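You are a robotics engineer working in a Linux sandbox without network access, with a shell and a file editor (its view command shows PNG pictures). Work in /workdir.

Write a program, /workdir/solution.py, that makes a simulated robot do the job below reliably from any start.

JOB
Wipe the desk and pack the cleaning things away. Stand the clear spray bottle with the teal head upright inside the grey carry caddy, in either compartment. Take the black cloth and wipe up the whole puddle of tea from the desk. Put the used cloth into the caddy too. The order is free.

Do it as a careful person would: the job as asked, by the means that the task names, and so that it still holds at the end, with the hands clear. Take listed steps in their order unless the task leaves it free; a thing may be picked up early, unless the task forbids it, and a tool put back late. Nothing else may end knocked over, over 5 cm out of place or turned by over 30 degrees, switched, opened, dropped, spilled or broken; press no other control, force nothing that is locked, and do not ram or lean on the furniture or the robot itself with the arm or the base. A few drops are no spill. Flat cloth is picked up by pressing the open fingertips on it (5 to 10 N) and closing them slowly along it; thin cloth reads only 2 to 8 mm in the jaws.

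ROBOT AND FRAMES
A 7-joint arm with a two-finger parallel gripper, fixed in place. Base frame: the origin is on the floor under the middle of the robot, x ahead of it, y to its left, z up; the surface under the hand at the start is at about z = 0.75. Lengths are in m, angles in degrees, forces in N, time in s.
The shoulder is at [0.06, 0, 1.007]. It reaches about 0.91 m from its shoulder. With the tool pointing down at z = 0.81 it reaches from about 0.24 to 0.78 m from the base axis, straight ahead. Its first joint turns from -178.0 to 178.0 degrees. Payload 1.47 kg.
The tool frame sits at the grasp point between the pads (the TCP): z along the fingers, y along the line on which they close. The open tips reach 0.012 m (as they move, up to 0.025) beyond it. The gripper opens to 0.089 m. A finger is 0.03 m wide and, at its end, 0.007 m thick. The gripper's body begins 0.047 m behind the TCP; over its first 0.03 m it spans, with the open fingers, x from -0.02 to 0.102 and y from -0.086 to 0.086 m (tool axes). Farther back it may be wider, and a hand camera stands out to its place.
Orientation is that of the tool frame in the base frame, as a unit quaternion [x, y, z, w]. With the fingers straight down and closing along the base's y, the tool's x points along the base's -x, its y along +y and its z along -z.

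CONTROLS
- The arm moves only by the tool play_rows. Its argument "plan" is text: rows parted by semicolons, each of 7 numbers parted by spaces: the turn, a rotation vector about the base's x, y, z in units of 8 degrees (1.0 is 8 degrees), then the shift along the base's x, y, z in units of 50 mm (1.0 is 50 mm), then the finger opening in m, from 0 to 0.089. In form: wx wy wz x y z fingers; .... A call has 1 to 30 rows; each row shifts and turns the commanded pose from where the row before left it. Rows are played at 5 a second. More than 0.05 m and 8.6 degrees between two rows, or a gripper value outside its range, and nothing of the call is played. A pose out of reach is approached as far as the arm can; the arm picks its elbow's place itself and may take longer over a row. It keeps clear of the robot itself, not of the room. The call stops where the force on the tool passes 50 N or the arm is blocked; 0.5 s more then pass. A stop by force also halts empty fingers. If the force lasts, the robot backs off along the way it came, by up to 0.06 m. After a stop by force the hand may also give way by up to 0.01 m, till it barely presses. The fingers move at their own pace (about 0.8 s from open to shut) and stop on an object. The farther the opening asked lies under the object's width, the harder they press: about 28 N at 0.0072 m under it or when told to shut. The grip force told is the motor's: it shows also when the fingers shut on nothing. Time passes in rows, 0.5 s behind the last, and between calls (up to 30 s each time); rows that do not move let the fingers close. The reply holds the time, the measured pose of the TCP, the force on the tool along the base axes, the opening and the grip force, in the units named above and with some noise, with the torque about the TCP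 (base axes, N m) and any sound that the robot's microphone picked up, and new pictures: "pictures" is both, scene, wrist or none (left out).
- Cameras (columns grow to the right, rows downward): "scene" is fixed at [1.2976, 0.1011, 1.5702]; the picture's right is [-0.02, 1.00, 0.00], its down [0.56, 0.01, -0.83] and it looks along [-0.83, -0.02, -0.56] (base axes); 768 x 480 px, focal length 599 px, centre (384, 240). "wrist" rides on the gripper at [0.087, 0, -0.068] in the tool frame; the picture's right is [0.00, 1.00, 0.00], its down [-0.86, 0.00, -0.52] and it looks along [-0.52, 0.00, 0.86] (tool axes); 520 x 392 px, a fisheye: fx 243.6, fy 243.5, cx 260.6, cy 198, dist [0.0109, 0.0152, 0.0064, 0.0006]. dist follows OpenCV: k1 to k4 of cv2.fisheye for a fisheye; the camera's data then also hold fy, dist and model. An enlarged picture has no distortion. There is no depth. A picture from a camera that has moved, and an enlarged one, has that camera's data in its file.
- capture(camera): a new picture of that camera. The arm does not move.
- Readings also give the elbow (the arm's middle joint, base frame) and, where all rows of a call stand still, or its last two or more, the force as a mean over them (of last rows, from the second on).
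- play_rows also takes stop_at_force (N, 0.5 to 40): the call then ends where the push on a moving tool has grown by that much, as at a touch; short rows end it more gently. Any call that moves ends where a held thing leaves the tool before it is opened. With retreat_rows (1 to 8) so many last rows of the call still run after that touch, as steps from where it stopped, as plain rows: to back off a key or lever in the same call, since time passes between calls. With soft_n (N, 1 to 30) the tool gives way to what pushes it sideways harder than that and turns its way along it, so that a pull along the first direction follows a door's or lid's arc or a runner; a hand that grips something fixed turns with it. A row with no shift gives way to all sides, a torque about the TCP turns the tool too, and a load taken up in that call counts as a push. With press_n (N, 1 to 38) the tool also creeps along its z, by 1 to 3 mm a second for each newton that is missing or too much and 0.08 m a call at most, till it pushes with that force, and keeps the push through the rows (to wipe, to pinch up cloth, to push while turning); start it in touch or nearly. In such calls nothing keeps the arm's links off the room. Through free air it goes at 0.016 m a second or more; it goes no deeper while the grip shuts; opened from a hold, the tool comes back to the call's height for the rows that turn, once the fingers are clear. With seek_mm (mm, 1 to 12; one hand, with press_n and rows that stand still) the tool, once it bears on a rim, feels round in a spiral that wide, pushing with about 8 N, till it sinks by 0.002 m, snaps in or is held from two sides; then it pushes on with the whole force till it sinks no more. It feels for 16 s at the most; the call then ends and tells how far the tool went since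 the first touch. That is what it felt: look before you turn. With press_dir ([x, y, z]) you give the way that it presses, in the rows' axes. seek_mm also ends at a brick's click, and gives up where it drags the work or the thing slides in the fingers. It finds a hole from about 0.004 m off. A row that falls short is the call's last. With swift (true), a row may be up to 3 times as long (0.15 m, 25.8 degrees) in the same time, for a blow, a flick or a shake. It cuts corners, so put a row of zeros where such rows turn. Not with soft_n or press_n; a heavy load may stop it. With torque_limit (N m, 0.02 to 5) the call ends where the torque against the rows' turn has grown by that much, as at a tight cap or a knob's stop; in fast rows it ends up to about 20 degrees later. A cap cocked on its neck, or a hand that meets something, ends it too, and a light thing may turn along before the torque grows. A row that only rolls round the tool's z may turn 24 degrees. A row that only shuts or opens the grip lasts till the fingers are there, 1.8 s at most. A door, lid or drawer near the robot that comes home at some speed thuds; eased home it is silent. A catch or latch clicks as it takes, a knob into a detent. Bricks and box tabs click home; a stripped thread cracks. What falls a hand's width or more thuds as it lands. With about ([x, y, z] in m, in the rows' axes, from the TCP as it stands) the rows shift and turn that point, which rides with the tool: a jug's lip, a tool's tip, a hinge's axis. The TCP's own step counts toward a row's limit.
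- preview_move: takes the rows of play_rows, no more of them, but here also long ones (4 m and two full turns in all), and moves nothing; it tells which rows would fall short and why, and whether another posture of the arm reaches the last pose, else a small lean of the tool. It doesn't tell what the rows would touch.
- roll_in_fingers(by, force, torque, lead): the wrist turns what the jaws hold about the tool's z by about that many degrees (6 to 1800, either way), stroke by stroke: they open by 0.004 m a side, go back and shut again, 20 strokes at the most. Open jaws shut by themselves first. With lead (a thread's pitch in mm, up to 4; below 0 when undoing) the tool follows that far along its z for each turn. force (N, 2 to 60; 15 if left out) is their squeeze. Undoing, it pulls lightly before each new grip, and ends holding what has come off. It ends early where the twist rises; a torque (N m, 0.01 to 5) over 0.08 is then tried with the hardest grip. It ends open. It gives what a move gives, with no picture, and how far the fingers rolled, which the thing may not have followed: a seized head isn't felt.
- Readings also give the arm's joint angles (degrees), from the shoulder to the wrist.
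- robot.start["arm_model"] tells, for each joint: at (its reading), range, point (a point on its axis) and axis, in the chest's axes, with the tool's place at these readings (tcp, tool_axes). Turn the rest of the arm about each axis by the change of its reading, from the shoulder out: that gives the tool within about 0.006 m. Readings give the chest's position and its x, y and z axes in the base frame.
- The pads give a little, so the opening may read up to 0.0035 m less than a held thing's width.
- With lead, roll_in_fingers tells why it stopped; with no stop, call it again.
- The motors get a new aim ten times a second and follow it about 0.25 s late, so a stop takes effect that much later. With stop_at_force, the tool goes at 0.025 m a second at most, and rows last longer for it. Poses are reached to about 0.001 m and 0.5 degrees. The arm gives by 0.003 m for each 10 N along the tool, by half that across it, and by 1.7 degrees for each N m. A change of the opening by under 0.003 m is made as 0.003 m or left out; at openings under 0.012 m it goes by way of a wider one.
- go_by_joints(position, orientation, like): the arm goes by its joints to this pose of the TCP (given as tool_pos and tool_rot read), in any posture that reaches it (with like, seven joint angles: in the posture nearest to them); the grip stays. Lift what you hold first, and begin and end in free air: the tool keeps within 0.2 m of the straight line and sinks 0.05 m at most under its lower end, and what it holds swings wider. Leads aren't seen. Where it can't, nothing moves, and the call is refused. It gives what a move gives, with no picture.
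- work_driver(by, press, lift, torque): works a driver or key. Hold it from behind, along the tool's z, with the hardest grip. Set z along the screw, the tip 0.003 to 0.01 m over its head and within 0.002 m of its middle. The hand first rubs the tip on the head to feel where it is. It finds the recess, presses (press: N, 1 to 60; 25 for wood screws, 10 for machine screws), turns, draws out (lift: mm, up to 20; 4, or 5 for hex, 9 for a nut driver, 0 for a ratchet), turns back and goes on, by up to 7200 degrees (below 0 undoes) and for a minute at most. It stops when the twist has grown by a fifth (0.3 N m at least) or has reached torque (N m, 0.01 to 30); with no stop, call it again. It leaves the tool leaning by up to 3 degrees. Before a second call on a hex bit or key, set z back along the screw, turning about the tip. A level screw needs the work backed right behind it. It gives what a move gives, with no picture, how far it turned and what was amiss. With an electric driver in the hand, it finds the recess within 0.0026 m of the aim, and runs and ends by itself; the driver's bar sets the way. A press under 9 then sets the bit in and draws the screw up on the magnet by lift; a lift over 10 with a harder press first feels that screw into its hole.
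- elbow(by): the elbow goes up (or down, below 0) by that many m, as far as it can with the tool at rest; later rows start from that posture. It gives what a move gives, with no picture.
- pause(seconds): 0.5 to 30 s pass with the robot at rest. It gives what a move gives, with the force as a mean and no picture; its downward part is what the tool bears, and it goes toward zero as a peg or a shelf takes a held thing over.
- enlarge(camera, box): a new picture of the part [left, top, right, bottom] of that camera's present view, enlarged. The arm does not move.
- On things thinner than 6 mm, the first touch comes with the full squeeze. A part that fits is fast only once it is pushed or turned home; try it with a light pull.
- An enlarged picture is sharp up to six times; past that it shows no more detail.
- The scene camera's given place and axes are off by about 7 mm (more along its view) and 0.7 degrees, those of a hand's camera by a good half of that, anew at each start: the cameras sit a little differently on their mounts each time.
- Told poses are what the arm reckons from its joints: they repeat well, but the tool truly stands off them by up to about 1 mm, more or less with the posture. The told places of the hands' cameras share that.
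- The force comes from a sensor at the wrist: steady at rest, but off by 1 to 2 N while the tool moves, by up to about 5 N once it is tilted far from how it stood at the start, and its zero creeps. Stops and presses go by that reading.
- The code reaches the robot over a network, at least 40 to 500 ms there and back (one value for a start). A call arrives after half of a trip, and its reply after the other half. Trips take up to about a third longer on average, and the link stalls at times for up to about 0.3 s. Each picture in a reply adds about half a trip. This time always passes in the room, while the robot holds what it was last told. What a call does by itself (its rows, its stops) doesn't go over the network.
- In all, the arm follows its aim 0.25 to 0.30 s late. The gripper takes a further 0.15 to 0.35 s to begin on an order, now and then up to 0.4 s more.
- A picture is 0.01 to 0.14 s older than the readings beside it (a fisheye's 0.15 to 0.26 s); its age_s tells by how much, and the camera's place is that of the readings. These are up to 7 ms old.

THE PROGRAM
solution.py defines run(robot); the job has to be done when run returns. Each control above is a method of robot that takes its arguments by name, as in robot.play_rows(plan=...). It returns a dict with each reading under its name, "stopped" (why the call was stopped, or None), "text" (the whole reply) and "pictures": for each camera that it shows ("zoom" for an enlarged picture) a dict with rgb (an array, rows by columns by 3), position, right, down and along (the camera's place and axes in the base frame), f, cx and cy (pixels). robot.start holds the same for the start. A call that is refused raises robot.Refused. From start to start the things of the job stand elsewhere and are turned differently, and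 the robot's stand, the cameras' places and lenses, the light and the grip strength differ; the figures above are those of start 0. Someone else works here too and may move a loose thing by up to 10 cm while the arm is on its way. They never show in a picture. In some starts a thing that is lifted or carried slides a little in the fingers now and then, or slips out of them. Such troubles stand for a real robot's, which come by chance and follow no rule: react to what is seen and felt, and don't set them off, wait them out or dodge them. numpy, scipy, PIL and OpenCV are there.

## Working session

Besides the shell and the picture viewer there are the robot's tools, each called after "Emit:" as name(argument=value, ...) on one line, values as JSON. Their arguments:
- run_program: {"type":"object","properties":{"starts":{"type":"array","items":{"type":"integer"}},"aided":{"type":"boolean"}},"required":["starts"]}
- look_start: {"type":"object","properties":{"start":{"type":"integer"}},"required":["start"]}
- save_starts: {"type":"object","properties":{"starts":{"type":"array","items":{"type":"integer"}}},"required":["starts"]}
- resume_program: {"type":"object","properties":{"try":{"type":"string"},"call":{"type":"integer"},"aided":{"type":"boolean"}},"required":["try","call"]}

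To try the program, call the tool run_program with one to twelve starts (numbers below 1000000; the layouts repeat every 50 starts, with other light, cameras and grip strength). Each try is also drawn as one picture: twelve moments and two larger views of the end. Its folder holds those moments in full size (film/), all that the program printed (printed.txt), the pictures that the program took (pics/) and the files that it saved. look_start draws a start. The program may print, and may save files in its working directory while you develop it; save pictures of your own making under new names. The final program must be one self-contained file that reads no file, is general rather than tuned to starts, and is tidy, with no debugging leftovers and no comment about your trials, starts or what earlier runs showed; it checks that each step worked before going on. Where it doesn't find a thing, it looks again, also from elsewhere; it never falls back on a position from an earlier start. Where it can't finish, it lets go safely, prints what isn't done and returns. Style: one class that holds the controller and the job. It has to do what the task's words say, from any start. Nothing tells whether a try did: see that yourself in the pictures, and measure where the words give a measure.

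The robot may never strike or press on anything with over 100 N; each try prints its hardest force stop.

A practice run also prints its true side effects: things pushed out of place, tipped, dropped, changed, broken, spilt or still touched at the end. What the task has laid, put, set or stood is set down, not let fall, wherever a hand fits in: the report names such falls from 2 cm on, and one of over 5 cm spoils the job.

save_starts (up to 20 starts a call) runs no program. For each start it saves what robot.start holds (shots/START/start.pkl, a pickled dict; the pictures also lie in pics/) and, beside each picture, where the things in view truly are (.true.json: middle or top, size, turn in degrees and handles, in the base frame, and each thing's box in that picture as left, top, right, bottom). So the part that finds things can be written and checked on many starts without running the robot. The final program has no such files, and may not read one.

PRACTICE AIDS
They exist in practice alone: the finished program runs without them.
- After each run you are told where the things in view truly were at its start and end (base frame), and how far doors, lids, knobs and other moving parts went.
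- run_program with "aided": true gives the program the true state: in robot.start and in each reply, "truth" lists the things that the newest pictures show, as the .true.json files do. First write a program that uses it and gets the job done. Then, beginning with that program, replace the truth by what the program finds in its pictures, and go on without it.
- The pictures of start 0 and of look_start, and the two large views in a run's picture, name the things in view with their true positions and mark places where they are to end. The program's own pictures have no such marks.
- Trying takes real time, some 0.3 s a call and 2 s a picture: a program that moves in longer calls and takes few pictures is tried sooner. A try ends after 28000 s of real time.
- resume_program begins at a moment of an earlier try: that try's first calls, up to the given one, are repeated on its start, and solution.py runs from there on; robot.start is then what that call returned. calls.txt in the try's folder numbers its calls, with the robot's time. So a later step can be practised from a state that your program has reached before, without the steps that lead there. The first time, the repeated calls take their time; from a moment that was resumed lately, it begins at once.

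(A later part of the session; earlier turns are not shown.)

```bash
cd /workdir; ls; wc -l src/*.py; cat build.sh; cat src/a_head.py src/b_move.py
```

```text
__pycache__
build.sh
dev
final.py
mont.py
pics
runs
shots
solution.py
src
src_v1
start0
v
   98 src/a_head.py
  217 src/b_move.py
  302 src/c_see.py
  446 src/d_job.py
 1063 total
#!/bin/bash
cd /workdir; cat src/a_head.py src/b_move.py src/c_see.py src/d_job.py > final.py
if [ "$1" = final ]; then cp final.py solution.py; else cat final.py dev/wrap.py $1 > solution.py; fi
python3 -m py_compile solution.py
"""Wipe up the tea with the cloth, then pack the cloth and the spray bottle into the caddy.

A pose is (x, y, z, heading, pitch, roll) in metres and degrees. At zero pitch and roll the
fingers point down with the hand camera on the side of the heading; pitch swings the fingers
toward the heading and roll swings them to its left.
"""
import itertools
import math

import cv2
import numpy as np
from scipy import ndimage, optimize, spatial
from scipy.spatial.transform import Rotation

UP = np.array([0.0, 0.0, 1.0])
DESK_Z, DESK_EDGE = 0.75, 0.24
WORK_AREA = ((0.10, 1.02), (-0.80, 0.90))

SHOULDER = np.array([0.06, 0.0, 1.007])
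ARM_SPAN = 0.648
WRIST_BACK, WRIST_ASIDE = 0.247, 0.076
OPEN, SHUT = 0.089, 0.0
EASY_POSTURE = [0.0, -41.0, 0.0, 117.0, 0.0, 72.0, 0.0]
SURVEY_POSES = np.array([(0.42, 0.0, 1.25, 0.0, 32.0, 0.0), (0.36, 0.28, 1.25, 45.0, 30.0, 0.0),
                         (0.36, -0.28, 1.25, -45.0, 30.0, 0.0), (0.58, 0.0, 1.25, 0.0, 45.0, 0.0)])

CADDY_HALF = np.array([0.18, 0.13])
CADDY_CORNER = 0.035
RIM_Z, HANDLE_Z = DESK_Z + 0.11, DESK_Z + 0.21
HANDLE_HALF = 0.115

# The teal parts of the bottle, about its foot: x toward the nozzle, z along the bottle.
HEAD_PROFILES = (
    ((-0.042, 0.230), (-0.038, 0.249), (-0.010, 0.256), (0.052, 0.254), (0.052, 0.236), (0.020, 0.229)),
    ((-0.035, 0.229), (-0.020, 0.215), (0.014, 0.215), (0.021, 0.229)),
)
HEAD_WIDTH = 0.025
NECK_RINGS = ((0.0115, 0.203, 0.215), (0.017, 0.182, 0.203))
HEAD_MIDDLE = np.array([0.002, 0.0, 0.232])
HEAD_GRIP_Z, BODY_GRIP_Z = 0.236, 0.145
LYING_Z = DESK_Z + 0.025
STANDING_SPOT, LYING_SPOT = np.array([0.68, -0.2, DESK_Z]), np.array([0.55, -0.2, DESK_Z])

# What the hand may hold, as balls (drop below the grasp point, radius), and the openings at which it is held.
LOADS = {None: (), "cloth": ((0.06, 0.04), (0.13, 0.07)), "bottle": ((0.07, 0.045), (0.13, 0.05), (0.195, 0.055)),
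         "bottle's body": ((0.0, 0.15),)}
HELD_OPENINGS = {"cloth": (0.001, 0.045), "bottle": (0.017, 0.038), "bottle's body": (0.03, 0.08)}
CLOTH_HANG = 0.22
ATTEMPTS = 5


def along(heading):
    """Level unit vector of a heading."""
    return np.array([math.cos(math.radians(heading)), math.sin(math.radians(heading)), 0.0])


def heading_of(vector):
    return math.degrees(math.atan2(vector[1], vector[0]))


def wrap(angle):
    return (angle + 180.0) % 360.0 - 180.0


def turn(axis, angle):
    return Rotation.from_rotvec(np.asarray(axis, float) * angle, degrees=True).as_matrix()


def axes_of(pose):
    """The tool's axes at a pose, as the columns of a matrix."""
    swing = Rotation.from_rotvec([pose[5], -pose[4], 0.0], degrees=True).as_matrix()
    return turn(UP, pose[3]) @ swing @ np.diag([1.0, -1.0, -1.0])


def pose_at(point, heading, pitch=0.0, roll=0.0):
    return np.array([point[0], point[1], point[2], heading, pitch, roll], float)


def shifted(pose, shift):
    return pose + np.r_[shift, 0.0, 0.0, 0.0]


def at_height(pose, z):
    return np.r_[pose[:2], z, pose[3:]]


def backed(pose, distance):
    """The pose drawn back along the fingers."""
    return shifted(pose, -distance * axes_of(pose)[:, 2])


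def box(xs, ys, zs):
    return np.array(list(itertools.product(xs, ys, zs)), float)


class DeskJob:
    """Controller and job in one. A step that goes wrong raises RuntimeError."""

    def __init__(self, robot):
        self.robot = robot
        self.now = robot.start
        self.heading = -math.copysign(180.0, self.now["joint angles"][6])
        self.grip = OPEN
        self.held = None
        self.taken_at = None
        self.cramped = False
        self.rim = self.rim_outline()
        self.head = self.head_parts()
        self.caddy = None
        self.bottle = None
        self.cloth = None
        self.tea = None
        self.free_side = 1

    # ------------------------------------------------------------------ moving

    @property
    def pose(self):
        """The measured pose; the heading runs on past 180 degrees, as the last joint does."""
        level = Rotation.from_quat(self.now["tool_rot"]) * Rotation.from_rotvec([math.pi, 0.0, 0.0])
        quaternion = level.as_quat()
        heading = self.heading + wrap(2 * heading_of(quaternion[[3, 2]]) - self.heading)
        roll, pitch, _ = (Rotation.from_matrix(turn(UP, -heading)) * level).as_rotvec(degrees=True)
        return pose_at(self.now["tool_pos"], heading, -pitch, roll)

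    def play(self, rows, **options):
        """Plays rows (turn in degrees, shift in m, opening) and tells why they stopped, if they did."""
        for first in range(0, len(rows), 30):
            batch = rows[first:first + 30]
            plan = ";".join(" ".join(f"{value:.5f}" for value in (*spin / 8.0, *shift / 0.05, opening))
                            for spin, shift, opening in batch)
            self.now = self.robot.play_rows(plan=plan, **options)
            self.heading += sum(spin[2] for spin, _, _ in batch) / 2
            self.heading = self.pose[3]
            if self.held and not self.holds(self.held):
                raise RuntimeError(f"the {self.held} slipped out of the fingers")
            if self.now["stopped"]:
                return self.now["stopped"]
        return None

    @staticmethod
    def between(start, goal, step, degrees):
        count = max(np.linalg.norm(goal[:3] - start[:3]) / step, np.linalg.norm(goal[3:] - start[3:]) / degrees)
        return np.linspace(start, goal, max(math.ceil(count), 1) + 1)

    def rows_through(self, goals, step):
        rows, start = [], self.pose
        for goal in goals:
            poses = self.between(start, goal, step, min(8.0, 250.0 * step))
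            for one, other in zip(poses, poses[1:]):
                spin = Rotation.from_matrix(axes_of(other) @ axes_of(one).T).as_rotvec(degrees=True)
                rows.append((spin, other[:3] - one[:3], self.grip))
            start = goal
        return rows

    def rest(self, count):
        return [(np.zeros(3), np.zeros(3), self.grip)] * count

    def move(self, *goals, step=0.035, within=0.004):
        """Goes in straight lines through the goals and checks that the last was reached."""
        for _ in range(2):
            stopped = self.play(self.rows_through(goals, step) + self.rest(1))
            if stopped:
                raise RuntimeError(f"a move ended early: {stopped}")
            error = self.pose - goals[-1]
            if np.linalg.norm(error[:3]) < within and np.linalg.norm(error[3:]) < 400.0 * within:
                return
            goals = goals[-1:]
        self.cramped = True
        raise RuntimeError("the arm fell short of a pose")

    def feel(self, goal, force):
        """Goes slowly toward the goal and tells whether it touched something on the way."""
        return bool(self.play(self.rows_through([goal], 0.02), stop_at_force=force))

    def rise(self, z):
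        self.move(self.lifted(self.pose, z), step=0.02, within=0.012)

    def unwind(self):
        """Takes the arm out of a posture that hinders it."""
        home = SURVEY_POSES[0] if self.held is None else pose_at(SURVEY_POSES[0][:3], 0.0, self.pose[4])
        self.now = self.robot.go_by_joints(position=home[:3].tolist(), like=EASY_POSTURE,
                                           orientation=Rotation.from_matrix(axes_of(home)).as_quat().tolist())
        self.heading = 0.0

    def set_grip(self, *openings, **options):
        """Takes the fingers through these openings."""
        self.grip = openings[-1]
        return self.play([(np.zeros(3), np.zeros(3), opening) for opening in openings] + self.rest(3), **options)

    def holds(self, thing):
        least, most = HELD_OPENINGS[thing]
        return least < self.now["opening"] < most

    def let_go(self, opening):
        self.held = None
        self.set_grip(*np.linspace(self.now["opening"], opening, 5)[1:])

    # ------------------------------------------------------------------ planning

    @staticmethod
    def wrist_at(pose):
        """Where the forearm ends when the wrist's offset is turned toward the shoulder."""
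        fingers = axes_of(pose)[:, 2]
        inward = SHOULDER - pose[:3]
        inward -= (inward @ fingers) * fingers
        return pose[:3] - WRIST_BACK * fingers + WRIST_ASIDE * inward / (np.linalg.norm(inward) + 1e-9)

    def slack(self, pose):
        """How far the pose lies inside what the arm reaches with ease."""
        span = np.linalg.norm(self.wrist_at(pose) - SHOULDER)
        winding = abs(pose[3] - heading_of(pose[:3] - SHOULDER))
        return min(ARM_SPAN - span, span - 0.225, (125.0 - winding) * 0.002)

    def lifted(self, pose, z):
        """The pose at height z or above, drawn in where the arm doesn't reach straight up."""
        pose = at_height(pose, max(z, pose[2]))
        inward = -along(heading_of(pose[:3] - SHOULDER))
        for _ in range(30):
            if np.linalg.norm(self.wrist_at(pose) - SHOULDER) < ARM_SPAN - 0.006:
                break
            pose = shifted(pose, 0.01 * inward)
        return pose

    @staticmethod
    def facing(point, heading):
        """The same heading, wound to lie nearest to the direction from the shoulder to the point."""
        outward = heading_of(point - SHOULDER)
        return outward + wrap(heading - outward)

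    def in_caddy(self, x, y, z):
        return np.r_[self.caddy[:2], z] + x * along(self.caddy[2]) + y * along(self.caddy[2] + 90)

    def about_caddy(self, points):
        return (np.atleast_2d(points) - np.r_[self.caddy[:2], 0.0]) @ turn(UP, self.caddy[2])

    def caddy_distance(self, points):
        """Distance of points from the caddy's walls and from its divider with the handle."""
        x, y, z = np.abs(self.about_caddy(points)).T
        beyond = np.column_stack([x, y]) - CADDY_HALF + CADDY_CORNER
        outside = np.linalg.norm(np.maximum(beyond, 0.0), axis=1) + np.minimum(beyond.max(axis=1), 0.0) - CADDY_CORNER
        wall = 0.003 + np.clip(RIM_Z - z, 0.0, None) * 0.15
        walls = np.hypot(np.maximum(np.abs(outside + wall) - 0.003, 0.0), np.maximum(z - RIM_Z, 0.0))
        slope = (HANDLE_Z - RIM_Z) / (CADDY_HALF[0] - HANDLE_HALF)
        over = np.max([z - HANDLE_Z, x - CADDY_HALF[0],
                       (z - HANDLE_Z + slope * (x - HANDLE_HALF)) / math.hypot(1.0, slope)], axis=0)
        return np.minimum(walls, np.hypot(np.maximum(y - 0.006, 0.0), np.maximum(over, 0.0)))

    def room(self, pose, opening=None, load=(), mind_bottle=True):
        """The least gap between the hand, the arm or the load and the caddy or the bottle."""
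        half = (self.now["opening"] if opening is None else opening) / 2
        balls = [(0.087, 0.0, -0.075, 0.026), (-0.06, 0.0, -0.13, 0.025), (0.0, 0.0, -0.17, 0.045),
                 (0.0, 0.0, -0.24, 0.05)]
        for side in (-1, 1):
            balls += [(0.0, side * half, 0.008, 0.016), (0.0, side * (half + 0.005), -0.022, 0.018),
                      (0.0, side * (0.046 + 0.54 * half), -0.05, 0.016), (0.0, side * 0.03, -0.08, 0.032),
                      (0.0, side * 0.025, -0.125, 0.036)]
        balls = np.array(balls)
        centres = np.vstack([pose[:3] + balls[:, :3] @ axes_of(pose).T, np.linspace(self.wrist_at(pose), SHOULDER, 9),
                             *(pose[:3] - drop * UP for drop, _ in load)])
        radii = np.r_[balls[:, 3], np.full(9, 0.055), [radius for _, radius in load]]
        gaps = np.full(len(radii), 1.0)
        if self.caddy is not None:
            gaps = self.caddy_distance(centres)
        if self.bottle is not None and mind_bottle:
            run_on, radius, height = (0.0, 0.066, 0.256) if self.bottle["upright"] else (0.13, 0.14, 0.08)
            offset = centres - self.bottle["foot"] - run_on * along(self.bottle["heading"])
            gaps = np.minimum(gaps, np.hypot(np.maximum(np.hypot(offset[:, 0], offset[:, 1]) - radius, 0.0),
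                                             np.maximum(offset[:, 2] - height, 0.0)))
        return float((gaps - radii).min())

    def leg_cost(self, start, goal):
        """Length of a straight move, with penalties for passing close to things or to the end of reach."""
        poses = self.between(start, goal, 0.03, 15.0)[1:]
        slack = min(self.slack(pose) for pose in poses)
        room = min(self.room(pose, load=LOADS[self.held]) for pose in poses)
        return (np.linalg.norm(goal[:3] - start[:3]) + 0.001 * abs(goal[3] - start[3])
                + 300.0 * max(0.004 - slack, 0.0) + 100.0 * max(0.01 - room, 0.0) + 10.0 * max(0.06 - room, 0.0))

    def perches(self, pose, z):
        """Poses at height z from which a pose may be entered, or to which it may be left."""
        outward = heading_of(pose[:3] - SHOULDER)
        for back, share in ((0.0, 0.0), (0.0, 0.7), (0.08, 0.0), (0.08, 0.7), (0.18, 0.5)):
            perch = shifted(at_height(pose, max(z, pose[2])), -back * along(outward))
            perch[3] += share * (outward - pose[3])
            if self.slack(perch) > 0.004:
                yield perch

    def travel(self, goal):
        """Takes the hand and its load to the goal, over the caddy and the bottle where need be."""
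        start = self.pose
        routes = [(self.leg_cost(start, goal), [goal])]
        for z in (1.15, 1.24) if self.held else (1.10,):
            exits = [(self.leg_cost(start, perch), perch) for perch in self.perches(start, z)]
            entries = [(self.leg_cost(perch, goal), perch) for perch in self.perches(goal, z)]
            routes += [(cost + self.leg_cost(perch, goal), [perch, goal]) for cost, perch in exits]
            routes += [(out + self.leg_cost(one, other) + into, [one, other, goal])
                       for (out, one), (into, other) in itertools.product(exits, entries)]
        for pose in min(routes, key=lambda route: route[0])[1]:
            if np.abs((pose - self.pose) / [0.002, 0.002, 0.002, 1.0, 1.0, 1.0]).max() > 1.0:
                self.move(pose, step=0.03 if self.held else 0.04, within=0.012)

    def viewpoint(self, target, height, back=0.0):
        """A pose from which the hand camera, at this height, sees the target clear of fingers and load."""
        outward = heading_of(target - SHOULDER)
        if self.held:
            target = target - 0.24 * along(outward + 90)
        for retreat in np.arange(back, back + 0.5, 0.02):
            camera = np.r_[target[:2], height] - retreat * along(outward)
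            pose = pose_at(camera, outward, 20.0 + 0.6 * math.degrees(math.atan2(retreat, height - target[2])))
            pose[:3] -= axes_of(pose) @ [0.087, 0.0, -0.068]
            if self.slack(pose) > 0.02:
                return pose
        return SURVEY_POSES[0]
```

```bash
cd /workdir; cat src/c_see.py
```

```text
    # ------------------------------------------------------------------ pictures

    @staticmethod
    def project(view, points):
        offset = np.atleast_2d(points) - view["position"]
        x, y, z = offset @ view["right"], offset @ view["down"], offset @ view["along"]
        if view.get("model") == "fisheye":
            radius = np.hypot(x, y) + 1e-12
            angle = np.minimum(np.arctan2(radius, z), 1.6)
            scale = angle * np.polyval([*view["dist"][::-1], 1.0], angle ** 2) / radius
        else:
            scale = 1.0 / np.maximum(z, 1e-4)
        return np.column_stack([view["cx"] + view["f"] * x * scale,
                                view["cy"] + view.get("fy", view["f"]) * y * scale])

    @staticmethod
    def on_plane(view, pixels, z):
        """Where the rays of these pixels meet the level plane at height z."""
        pixels = np.atleast_2d(np.asarray(pixels, float))
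        x = (pixels[:, 0] - view["cx"]) / view["f"]
        y = (pixels[:, 1] - view["cy"]) / view.get("fy", view["f"])
        depth = np.ones_like(x)
        if view.get("model") == "fisheye":
            radius = np.hypot(x, y) + 1e-12
            angle = radius
            for _ in range(8):
                angle = radius / np.polyval([*view["dist"][::-1], 1.0], angle ** 2)
            x, y, depth = x * np.sin(angle) / radius, y * np.sin(angle) / radius, np.cos(angle)
        rays = np.outer(x, view["right"]) + np.outer(y, view["down"]) + np.outer(depth, view["along"])
        return view["position"] + rays * ((z - view["position"][2]) / np.minimum(rays[:, 2], -1e-3))[:, None]

    @staticmethod
    def sample(image, pixels):
        return ndimage.map_coordinates(image, pixels[:, ::-1].T, output=np.float32, order=1, cval=0.0)

    def paint(self, view, mask, points, origin=(0, 0), zoom=1.0):
        """Fills the outline of a convex body into a mask."""
        pixels = (self.project(view, points) - origin + 0.5) * zoom - 0.5
        hull = cv2.convexHull(np.round(np.clip(pixels, -4000, 4000) * 16).astype(np.int32))
        cv2.fillConvexPoly(mask, hull, 1, shift=4)

    def develop(self, picture):
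        """A picture with colours relative to the desk's, and a mask of what the hand leaves free."""
        view = dict(picture)
        rgb = cv2.GaussianBlur(view["rgb"].astype(np.float32), (0, 0), 0.7)
        blocked = np.zeros(rgb.shape[:2], np.uint8)
        if np.linalg.norm(view["position"] - self.pose[:3]) < 0.2:
            inner = self.now["opening"] / 2 - 0.003
            tip = 0.029 - 0.012 * (self.now["opening"] / OPEN) ** 2
            parts = [box((-0.04, 0.026), np.linspace(-0.07, 0.07, 7), (-0.10, -0.048))]
            for side in (-1, 1):
                parts.append(box((-0.018, 0.018), (side * inner, side * (inner + 0.015)), (-0.03, tip)))
                parts.append(box((-0.019, 0.019), (side * inner, side * (inner + 0.024)), (-0.05, tip - 0.035)))
                parts.append(box((-0.018, 0.018), (side * inner, side * (inner + 0.05)), (-0.08, tip - 0.066)))
            for part in parts:
                self.paint(view, blocked, self.pose[:3] + part @ axes_of(self.pose).T)
        if view.get("model") == "fisheye":
            rows, columns = np.indices(blocked.shape)
            blocked[np.hypot(columns - view["cx"], rows - view["cy"]) > 1.12 * view["f"]] = 1
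        free = blocked == 0
        rows, columns = np.nonzero(free[::4, ::4])
        colours = rgb[rows * 4, columns * 4]
        spots = self.on_plane(view, np.column_stack([columns, rows]) * 4, DESK_Z)
        on_desk = (np.abs(spots[:, 0] - 0.56) < 0.34) & (np.abs(spots[:, 1]) < 0.9)
        if on_desk.sum() > 200:
            colours = colours[on_desk]
        grey = colours.mean(axis=1)
        white = np.median(colours[grey >= 0.7 * np.percentile(grey, 97)], axis=0)
        view.update(colour=rgb / white, free=free.astype(np.float32))
        view["shade"] = np.log(view["colour"].mean(axis=2) + 0.05)
        return view

    def from_above(self, view, z, cell, area=WORK_AREA):
        """The picture laid onto the plane at height z: colours, seen cells, and each cell's place."""
        places = np.stack(np.meshgrid(np.arange(*area[0], cell), np.arange(*area[1], cell), [z],
                                      indexing="ij"), axis=-1)[:, :, 0]
        pixels = self.project(view, places.reshape(-1, 3)).astype(np.float32).reshape(*places.shape[:2], 2)
        colour = cv2.remap(view["colour"], pixels, None, cv2.INTER_LINEAR, borderMode=cv2.BORDER_REPLICATE)
        seen = cv2.remap(view["free"], pixels, None, cv2.INTER_LINEAR) > 0.99
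        return colour, seen, places

    @staticmethod
    def blobs(mask, least=1):
        """The connected parts of a mask, largest first."""
        count, labels, stats, _ = cv2.connectedComponentsWithStats(mask.astype(np.uint8))
        order = sorted(range(1, count), key=lambda label: -stats[label, cv2.CC_STAT_AREA])
        return [labels == label for label in order[:12] if stats[label, cv2.CC_STAT_AREA] >= least]

    # ------------------------------------------------------------------ finding things

    def see_tea(self, view):
        """The points of the puddle: a yellow patch with bare desk around it."""
        colour, seen, places = self.from_above(view, DESK_Z, 0.003)
        for blob in self.blobs(self.tea_coloured(colour) & seen, least=25):
            ring = ndimage.binary_dilation(blob, iterations=7) & ~ndimage.binary_dilation(blob, iterations=3)
            bare = (colour[ring].min(axis=1) > 0.55) & seen[ring]
            red, green, _ = np.median(colour[blob], axis=0)
            middle = places[blob].mean(axis=0)
            if bare.mean() > 0.7 and green > 0.82 * red and np.linalg.norm(middle - SHOULDER) < 0.82:
                return places[blob]
        return None

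    @staticmethod
    def tea_coloured(colour, least=0.14):
        red, green, blue = np.moveaxis(colour, -1, 0)
        return (red - blue > least * red) & (green - blue > 0.5 * least * red) & (green > 0.42) & (blue < 1.0)

    @staticmethod
    def cloth_coloured(colour, lightest=0.2):
        """Black with the cloth's bluish cast, and the deep shade in its folds."""
        dark = colour.max(axis=2) < lightest
        red, green, blue = np.moveaxis(cv2.GaussianBlur(colour * dark[..., None], (0, 0), 1.5), -1, 0)
        bluish = ndimage.binary_opening(dark & (blue > 1.12 * red) & (blue > 1.02 * green) & (green < red + 0.06))
        return ndimage.binary_dilation(bluish, iterations=6, mask=colour.max(axis=2) < 0.15)

    def see_cloth(self, view):
        """The cloth's points on the desk, a point well inside it, the heading of its length, and if it lies flat."""
        cell = 0.003
        colour, seen, places = self.from_above(view, DESK_Z, cell)
        mask = ndimage.binary_opening(ndimage.binary_closing(self.cloth_coloured(colour, 0.3) & seen), iterations=3)
        found = [blob for blob in self.blobs(mask, least=0.004 / cell ** 2) if places[blob][:, 0].mean() > DESK_EDGE]
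        if not found:
            return None
        blob = ndimage.binary_fill_holes(found[0])
        points = places[blob]
        depth = ndimage.distance_transform_edt(blob)[blob]
        core = points[depth > 0.6 * depth.max()]
        middle = core[np.argmin(np.linalg.norm(core - points.mean(axis=0), axis=1))]
        length = np.linalg.eigh(np.cov(points[:, :2].T))[1][:, 1]
        return {"points": points, "middle": middle, "heading": heading_of(length),
                "flat": len(points) * cell ** 2 > 0.07}

    def see_packed_cloth(self, view):
        """The cloth's visible area in the compartments (keys -1 and 1) and out over the rim (key 0)."""
        cell = 0.003
        colour, seen, places = self.from_above(view, RIM_Z, cell)
        local = self.about_caddy(places.reshape(-1, 3)).reshape(places.shape)
        beyond = (np.abs(local[..., :2]) - CADDY_HALF).max(axis=2)
        mask = ndimage.binary_closing(ndimage.binary_opening(self.cloth_coloured(colour) & seen, iterations=2), iterations=2)
        blob = next((blob for blob in self.blobs(mask) if beyond[blob].min() < -0.015), np.zeros_like(mask))
        sides = np.sign(local[blob][:, 1]) * (beyond[blob] < 0.012)
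        return {side: (sides == side).sum() * cell ** 2 for side in (-1, 0, 1)}

    @staticmethod
    def rim_outline():
        """Points round the outer edge of the caddy's rim, about its middle, and their outward normals."""
        points, normals = [], []
        half = CADDY_HALF - CADDY_CORNER
        for quarter, corner in enumerate(half * [(1, 1), (-1, 1), (-1, -1), (1, -1)]):
            for angle in (22.5, 45.0, 67.5):
                normals.append(along(90 * quarter + angle))
                points.append(np.r_[corner, 0.0] + CADDY_CORNER * normals[-1])
            for run_on in np.arange(0.0, 2 * half[quarter % 2] + 1e-6, 0.01):
                normals.append(along(90 * quarter + 90))
                points.append(np.r_[corner, 0.0] + CADDY_CORNER * normals[-1] + run_on * along(90 * quarter + 180))
        return np.array(points), np.array(normals)

    def rim_match(self, view, caddy):
        """For each rim point, how well a light band shows there and whether it is in view."""
        spin = turn(UP, caddy[2])
        points, normals = self.rim[0] @ spin.T + [caddy[0], caddy[1], RIM_Z], self.rim[1] @ spin.T
        pixels = self.project(view, np.vstack([points + offset * normals for offset in (-0.010, -0.003, 0.004)]))
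        inside, band, outside = self.sample(view["shade"], pixels).reshape(3, -1)
        seen = self.sample(view["free"], pixels).reshape(3, -1).min(axis=0) > 0.99
        seen &= (band > math.log(0.20)) | (outside > math.log(0.20))
        grey = (inside < math.log(0.75)) & (band > math.log(0.22))
        match = np.tanh((band - inside) / 0.15) + np.tanh(np.abs(outside - band) / 0.25)
        return 0.5 * match * grey * seen, seen

    def caddy_guesses(self, view):
        """Places (x, y, heading) at which straight edges line up with the caddy's four sides."""
        cell, size = 0.004, 121
        colour, seen, places = self.from_above(view, RIM_Z, cell)
        shade = cv2.GaussianBlur(np.log(colour.mean(axis=2) + 0.05), (0, 0), 0.8)
        slope = np.dstack(np.gradient(shade)) * ndimage.binary_erosion(seen, iterations=2)[..., None]
        bare = (seen & (shade > math.log(0.8))).astype(np.float32)
        ranked = []
        for heading in range(0, 180, 3):
            sides = along(heading)[:2], along(heading + 90)[:2]
            score = 0.0
            for k in (0, 1):
                edge = np.clip((np.abs(slope @ sides[k]) - np.abs(slope @ sides[1 - k])) / 0.05, 0.0, 1.0)
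                kernel = np.zeros((size, size), np.float32)
                for sign, run_on in itertools.product((-1, 1), np.arange(-0.85, 0.85, 0.02)):
                    spot = sign * (CADDY_HALF[k] - 0.003) * sides[k] + run_on * CADDY_HALF[1 - k] * sides[1 - k]
                    kernel[tuple(np.round(spot / cell).astype(int) + size // 2)] += 1.0
                image = edge.astype(np.float32) - cv2.erode(bare, np.ones((5, 5)))
                score = score + cv2.filter2D(image, -1, kernel / kernel.sum(), borderType=cv2.BORDER_CONSTANT)
            best = np.unravel_index(np.argmax(score), score.shape)
            ranked.append((score[best], np.r_[places[best][:2], heading]))
        guesses = []
        for _, guess in sorted(ranked, key=lambda entry: -entry[0]):
            if all(self.caddy_shift(guess, other) > 0.03 for other in guesses):
                guesses.append(guess)
        return guesses[:4]

    @staticmethod
    def caddy_shift(one, other):
        """About how far the caddy's ends travel between two of its places."""
        angle = abs(wrap(2 * (one[2] - other[2]))) / 2
        return float(np.hypot(*(one[:2] - other[:2])) + math.radians(angle) * CADDY_HALF[0])

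    def see_caddy(self, view, least=0.45):
        """The caddy's place (x, y, heading), if at least this share of its rim shows."""
        known = [] if self.caddy is None else [self.caddy]
        fits = [self.climb(lambda place: self.rim_match(view, place)[0].sum(), guess, (0.005, 0.005, 2.0))
                for guess in known + self.caddy_guesses(view)]
        caddy, _ = max(fits, key=lambda fit: fit[1])
        match, seen = self.rim_match(view, caddy)
        ends = np.abs(self.rim[1][:, 0]) > 0.7
        if match.mean() < least or min(match[ends].sum(), match[~ends].sum()) < 10 or match[seen].mean() < 0.65:
            return None
        if known:
            caddy[2] = self.caddy[2] + wrap(2 * (caddy[2] - self.caddy[2])) / 2
        return caddy

    @staticmethod
    def climb(score, start, steps):
        """A local maximum of score near start, and its value."""
        start, steps = np.asarray(start, float), np.asarray(steps, float)
        for scale in (1.0, 0.5):
            simplex = np.vstack([np.zeros(len(start)), np.eye(len(start))]) * scale
            result = optimize.minimize(lambda x: -score(start + x * steps), simplex[0], method="Nelder-Mead",
                                       options={"initial_simplex": simplex, "xatol": 0.05, "fatol": np.inf})
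            start = start + result.x * steps
        return start, -result.fun

    @staticmethod
    def head_parts():
        parts = [np.array([(x, y, z) for x, z in profile for y in (-HEAD_WIDTH / 2, HEAD_WIDTH / 2)])
                 for profile in HEAD_PROFILES]
        for radius, *heights in NECK_RINGS:
            parts.append(np.array([radius * along(angle) + z * UP for angle in range(0, 360, 30) for z in heights]))
        return parts

    def teal_patch(self, view):
        """The spray head's pixels as an enlarged cut-out; glare on the head counts neither way."""
        red, green, blue = np.moveaxis(view["colour"], -1, 0)
        tint = (green - red) / (green + 0.03)
        teal = ndimage.binary_opening((tint > 0.27) & (blue < 1.15 * green) & (blue > 0.72 * green) & (green > 0.07))
        gap = max(25, int(1.5 * math.sqrt(teal.sum())))
        for group in self.blobs(ndimage.maximum_filter(teal, gap)):
            parts = self.blobs(group & teal, least=15)
            blob = np.any([part for part in parts if part.sum() > 0.08 * parts[0].sum()], axis=0)
            if blob.sum() < 60 or np.percentile(tint[blob], 75) < 0.4:
                continue
            rows, columns = np.nonzero(blob)
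            if np.linalg.norm(self.on_plane(view, [columns.mean(), rows.mean()], DESK_Z + 0.12)[0, :2]) > 1.3:
                continue
            hull = np.zeros(blob.shape, np.uint8)
            cv2.fillConvexPoly(hull, cv2.convexHull(np.column_stack([columns, rows]).astype(np.int32)), 1)
            glare = ndimage.binary_fill_holes((hull > 0) & ((green - red > 0.03) | (green < 0.8)))
            size = max(np.ptp(rows), np.ptp(columns))
            top, left = max(rows.min() - size // 3, 0), max(columns.min() - size // 3, 0)
            window = np.s_[top:rows.max() + size // 3, left:columns.max() + size // 3]
            zoom = 110.0 / size
            mask, counted = (cv2.resize(image[window].astype(np.float32), None, fx=zoom, fy=zoom)
                             for image in (blob, blob | ((view["free"] > 0) & ~glare)))
            return {"view": view, "mask": mask, "counted": counted, "origin": (left, top), "zoom": zoom,
                    "middle": (columns.mean(), rows.mean())}
        return None

    def head_match(self, patch, foot, axes):
        """Overlap, from 0 to 1, of the teal pixels with the head of a bottle at this place."""
        drawn = np.zeros(patch["mask"].shape, np.uint8)
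        for part in self.head:
            self.paint(patch["view"], drawn, foot + part @ axes.T, patch["origin"], patch["zoom"])
        common = (drawn * patch["mask"]).sum()
        return common / ((drawn * patch["counted"]).sum() + patch["mask"].sum() - common)

    def see_standing_bottle(self, view, headings=range(0, 360, 45)):
        """The foot and the nozzle's heading of the bottle, if it shows upright on the desk."""
        patch = self.teal_patch(view)
        if patch is None:
            return None

        def score(place):
            return self.head_match(patch, np.r_[place[:2], DESK_Z], turn(UP, place[2]))

        middle = self.on_plane(view, patch["middle"], DESK_Z + HEAD_MIDDLE[2])[0]
        fits = [self.climb(score, np.r_[middle[:2], heading], (0.006, 0.006, 15.0)) for heading in headings]
        place, fit = max(fits, key=lambda entry: entry[1])
        return {"foot": np.r_[place[:2], DESK_Z], "heading": wrap(place[2]), "upright": True, "fit": fit} if fit > 0.68 else None

    def see_lying_bottle(self, view):
        """The foot and the heading from foot to head of the bottle, if it shows lying on the desk."""
        patch = self.teal_patch(view)
        if patch is None:
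            return None

        def lying(place):
            axes = turn(UP, place[2]) @ turn((0.0, 1.0, 0.0), 90.0) @ turn(UP, place[3])
            return np.r_[place[:2], LYING_Z] - axes @ HEAD_MIDDLE, axes

        middle = self.on_plane(view, patch["middle"], LYING_Z)[0]
        fits = [self.climb(lambda place: self.head_match(patch, *lying(place)), np.r_[middle[:2], heading, roll],
                           (0.006, 0.006, 15.0, 15.0)) for heading in range(0, 360, 60) for roll in range(0, 360, 90)]
        place, fit = max(fits, key=lambda entry: entry[1])
        return {"foot": at_height(lying(place)[0], DESK_Z), "heading": wrap(place[2]), "upright": False, "fit": fit} if fit > 0.68 else None

    def see_bottle(self, view):
        return self.see_standing_bottle(view) or self.see_lying_bottle(view)
```

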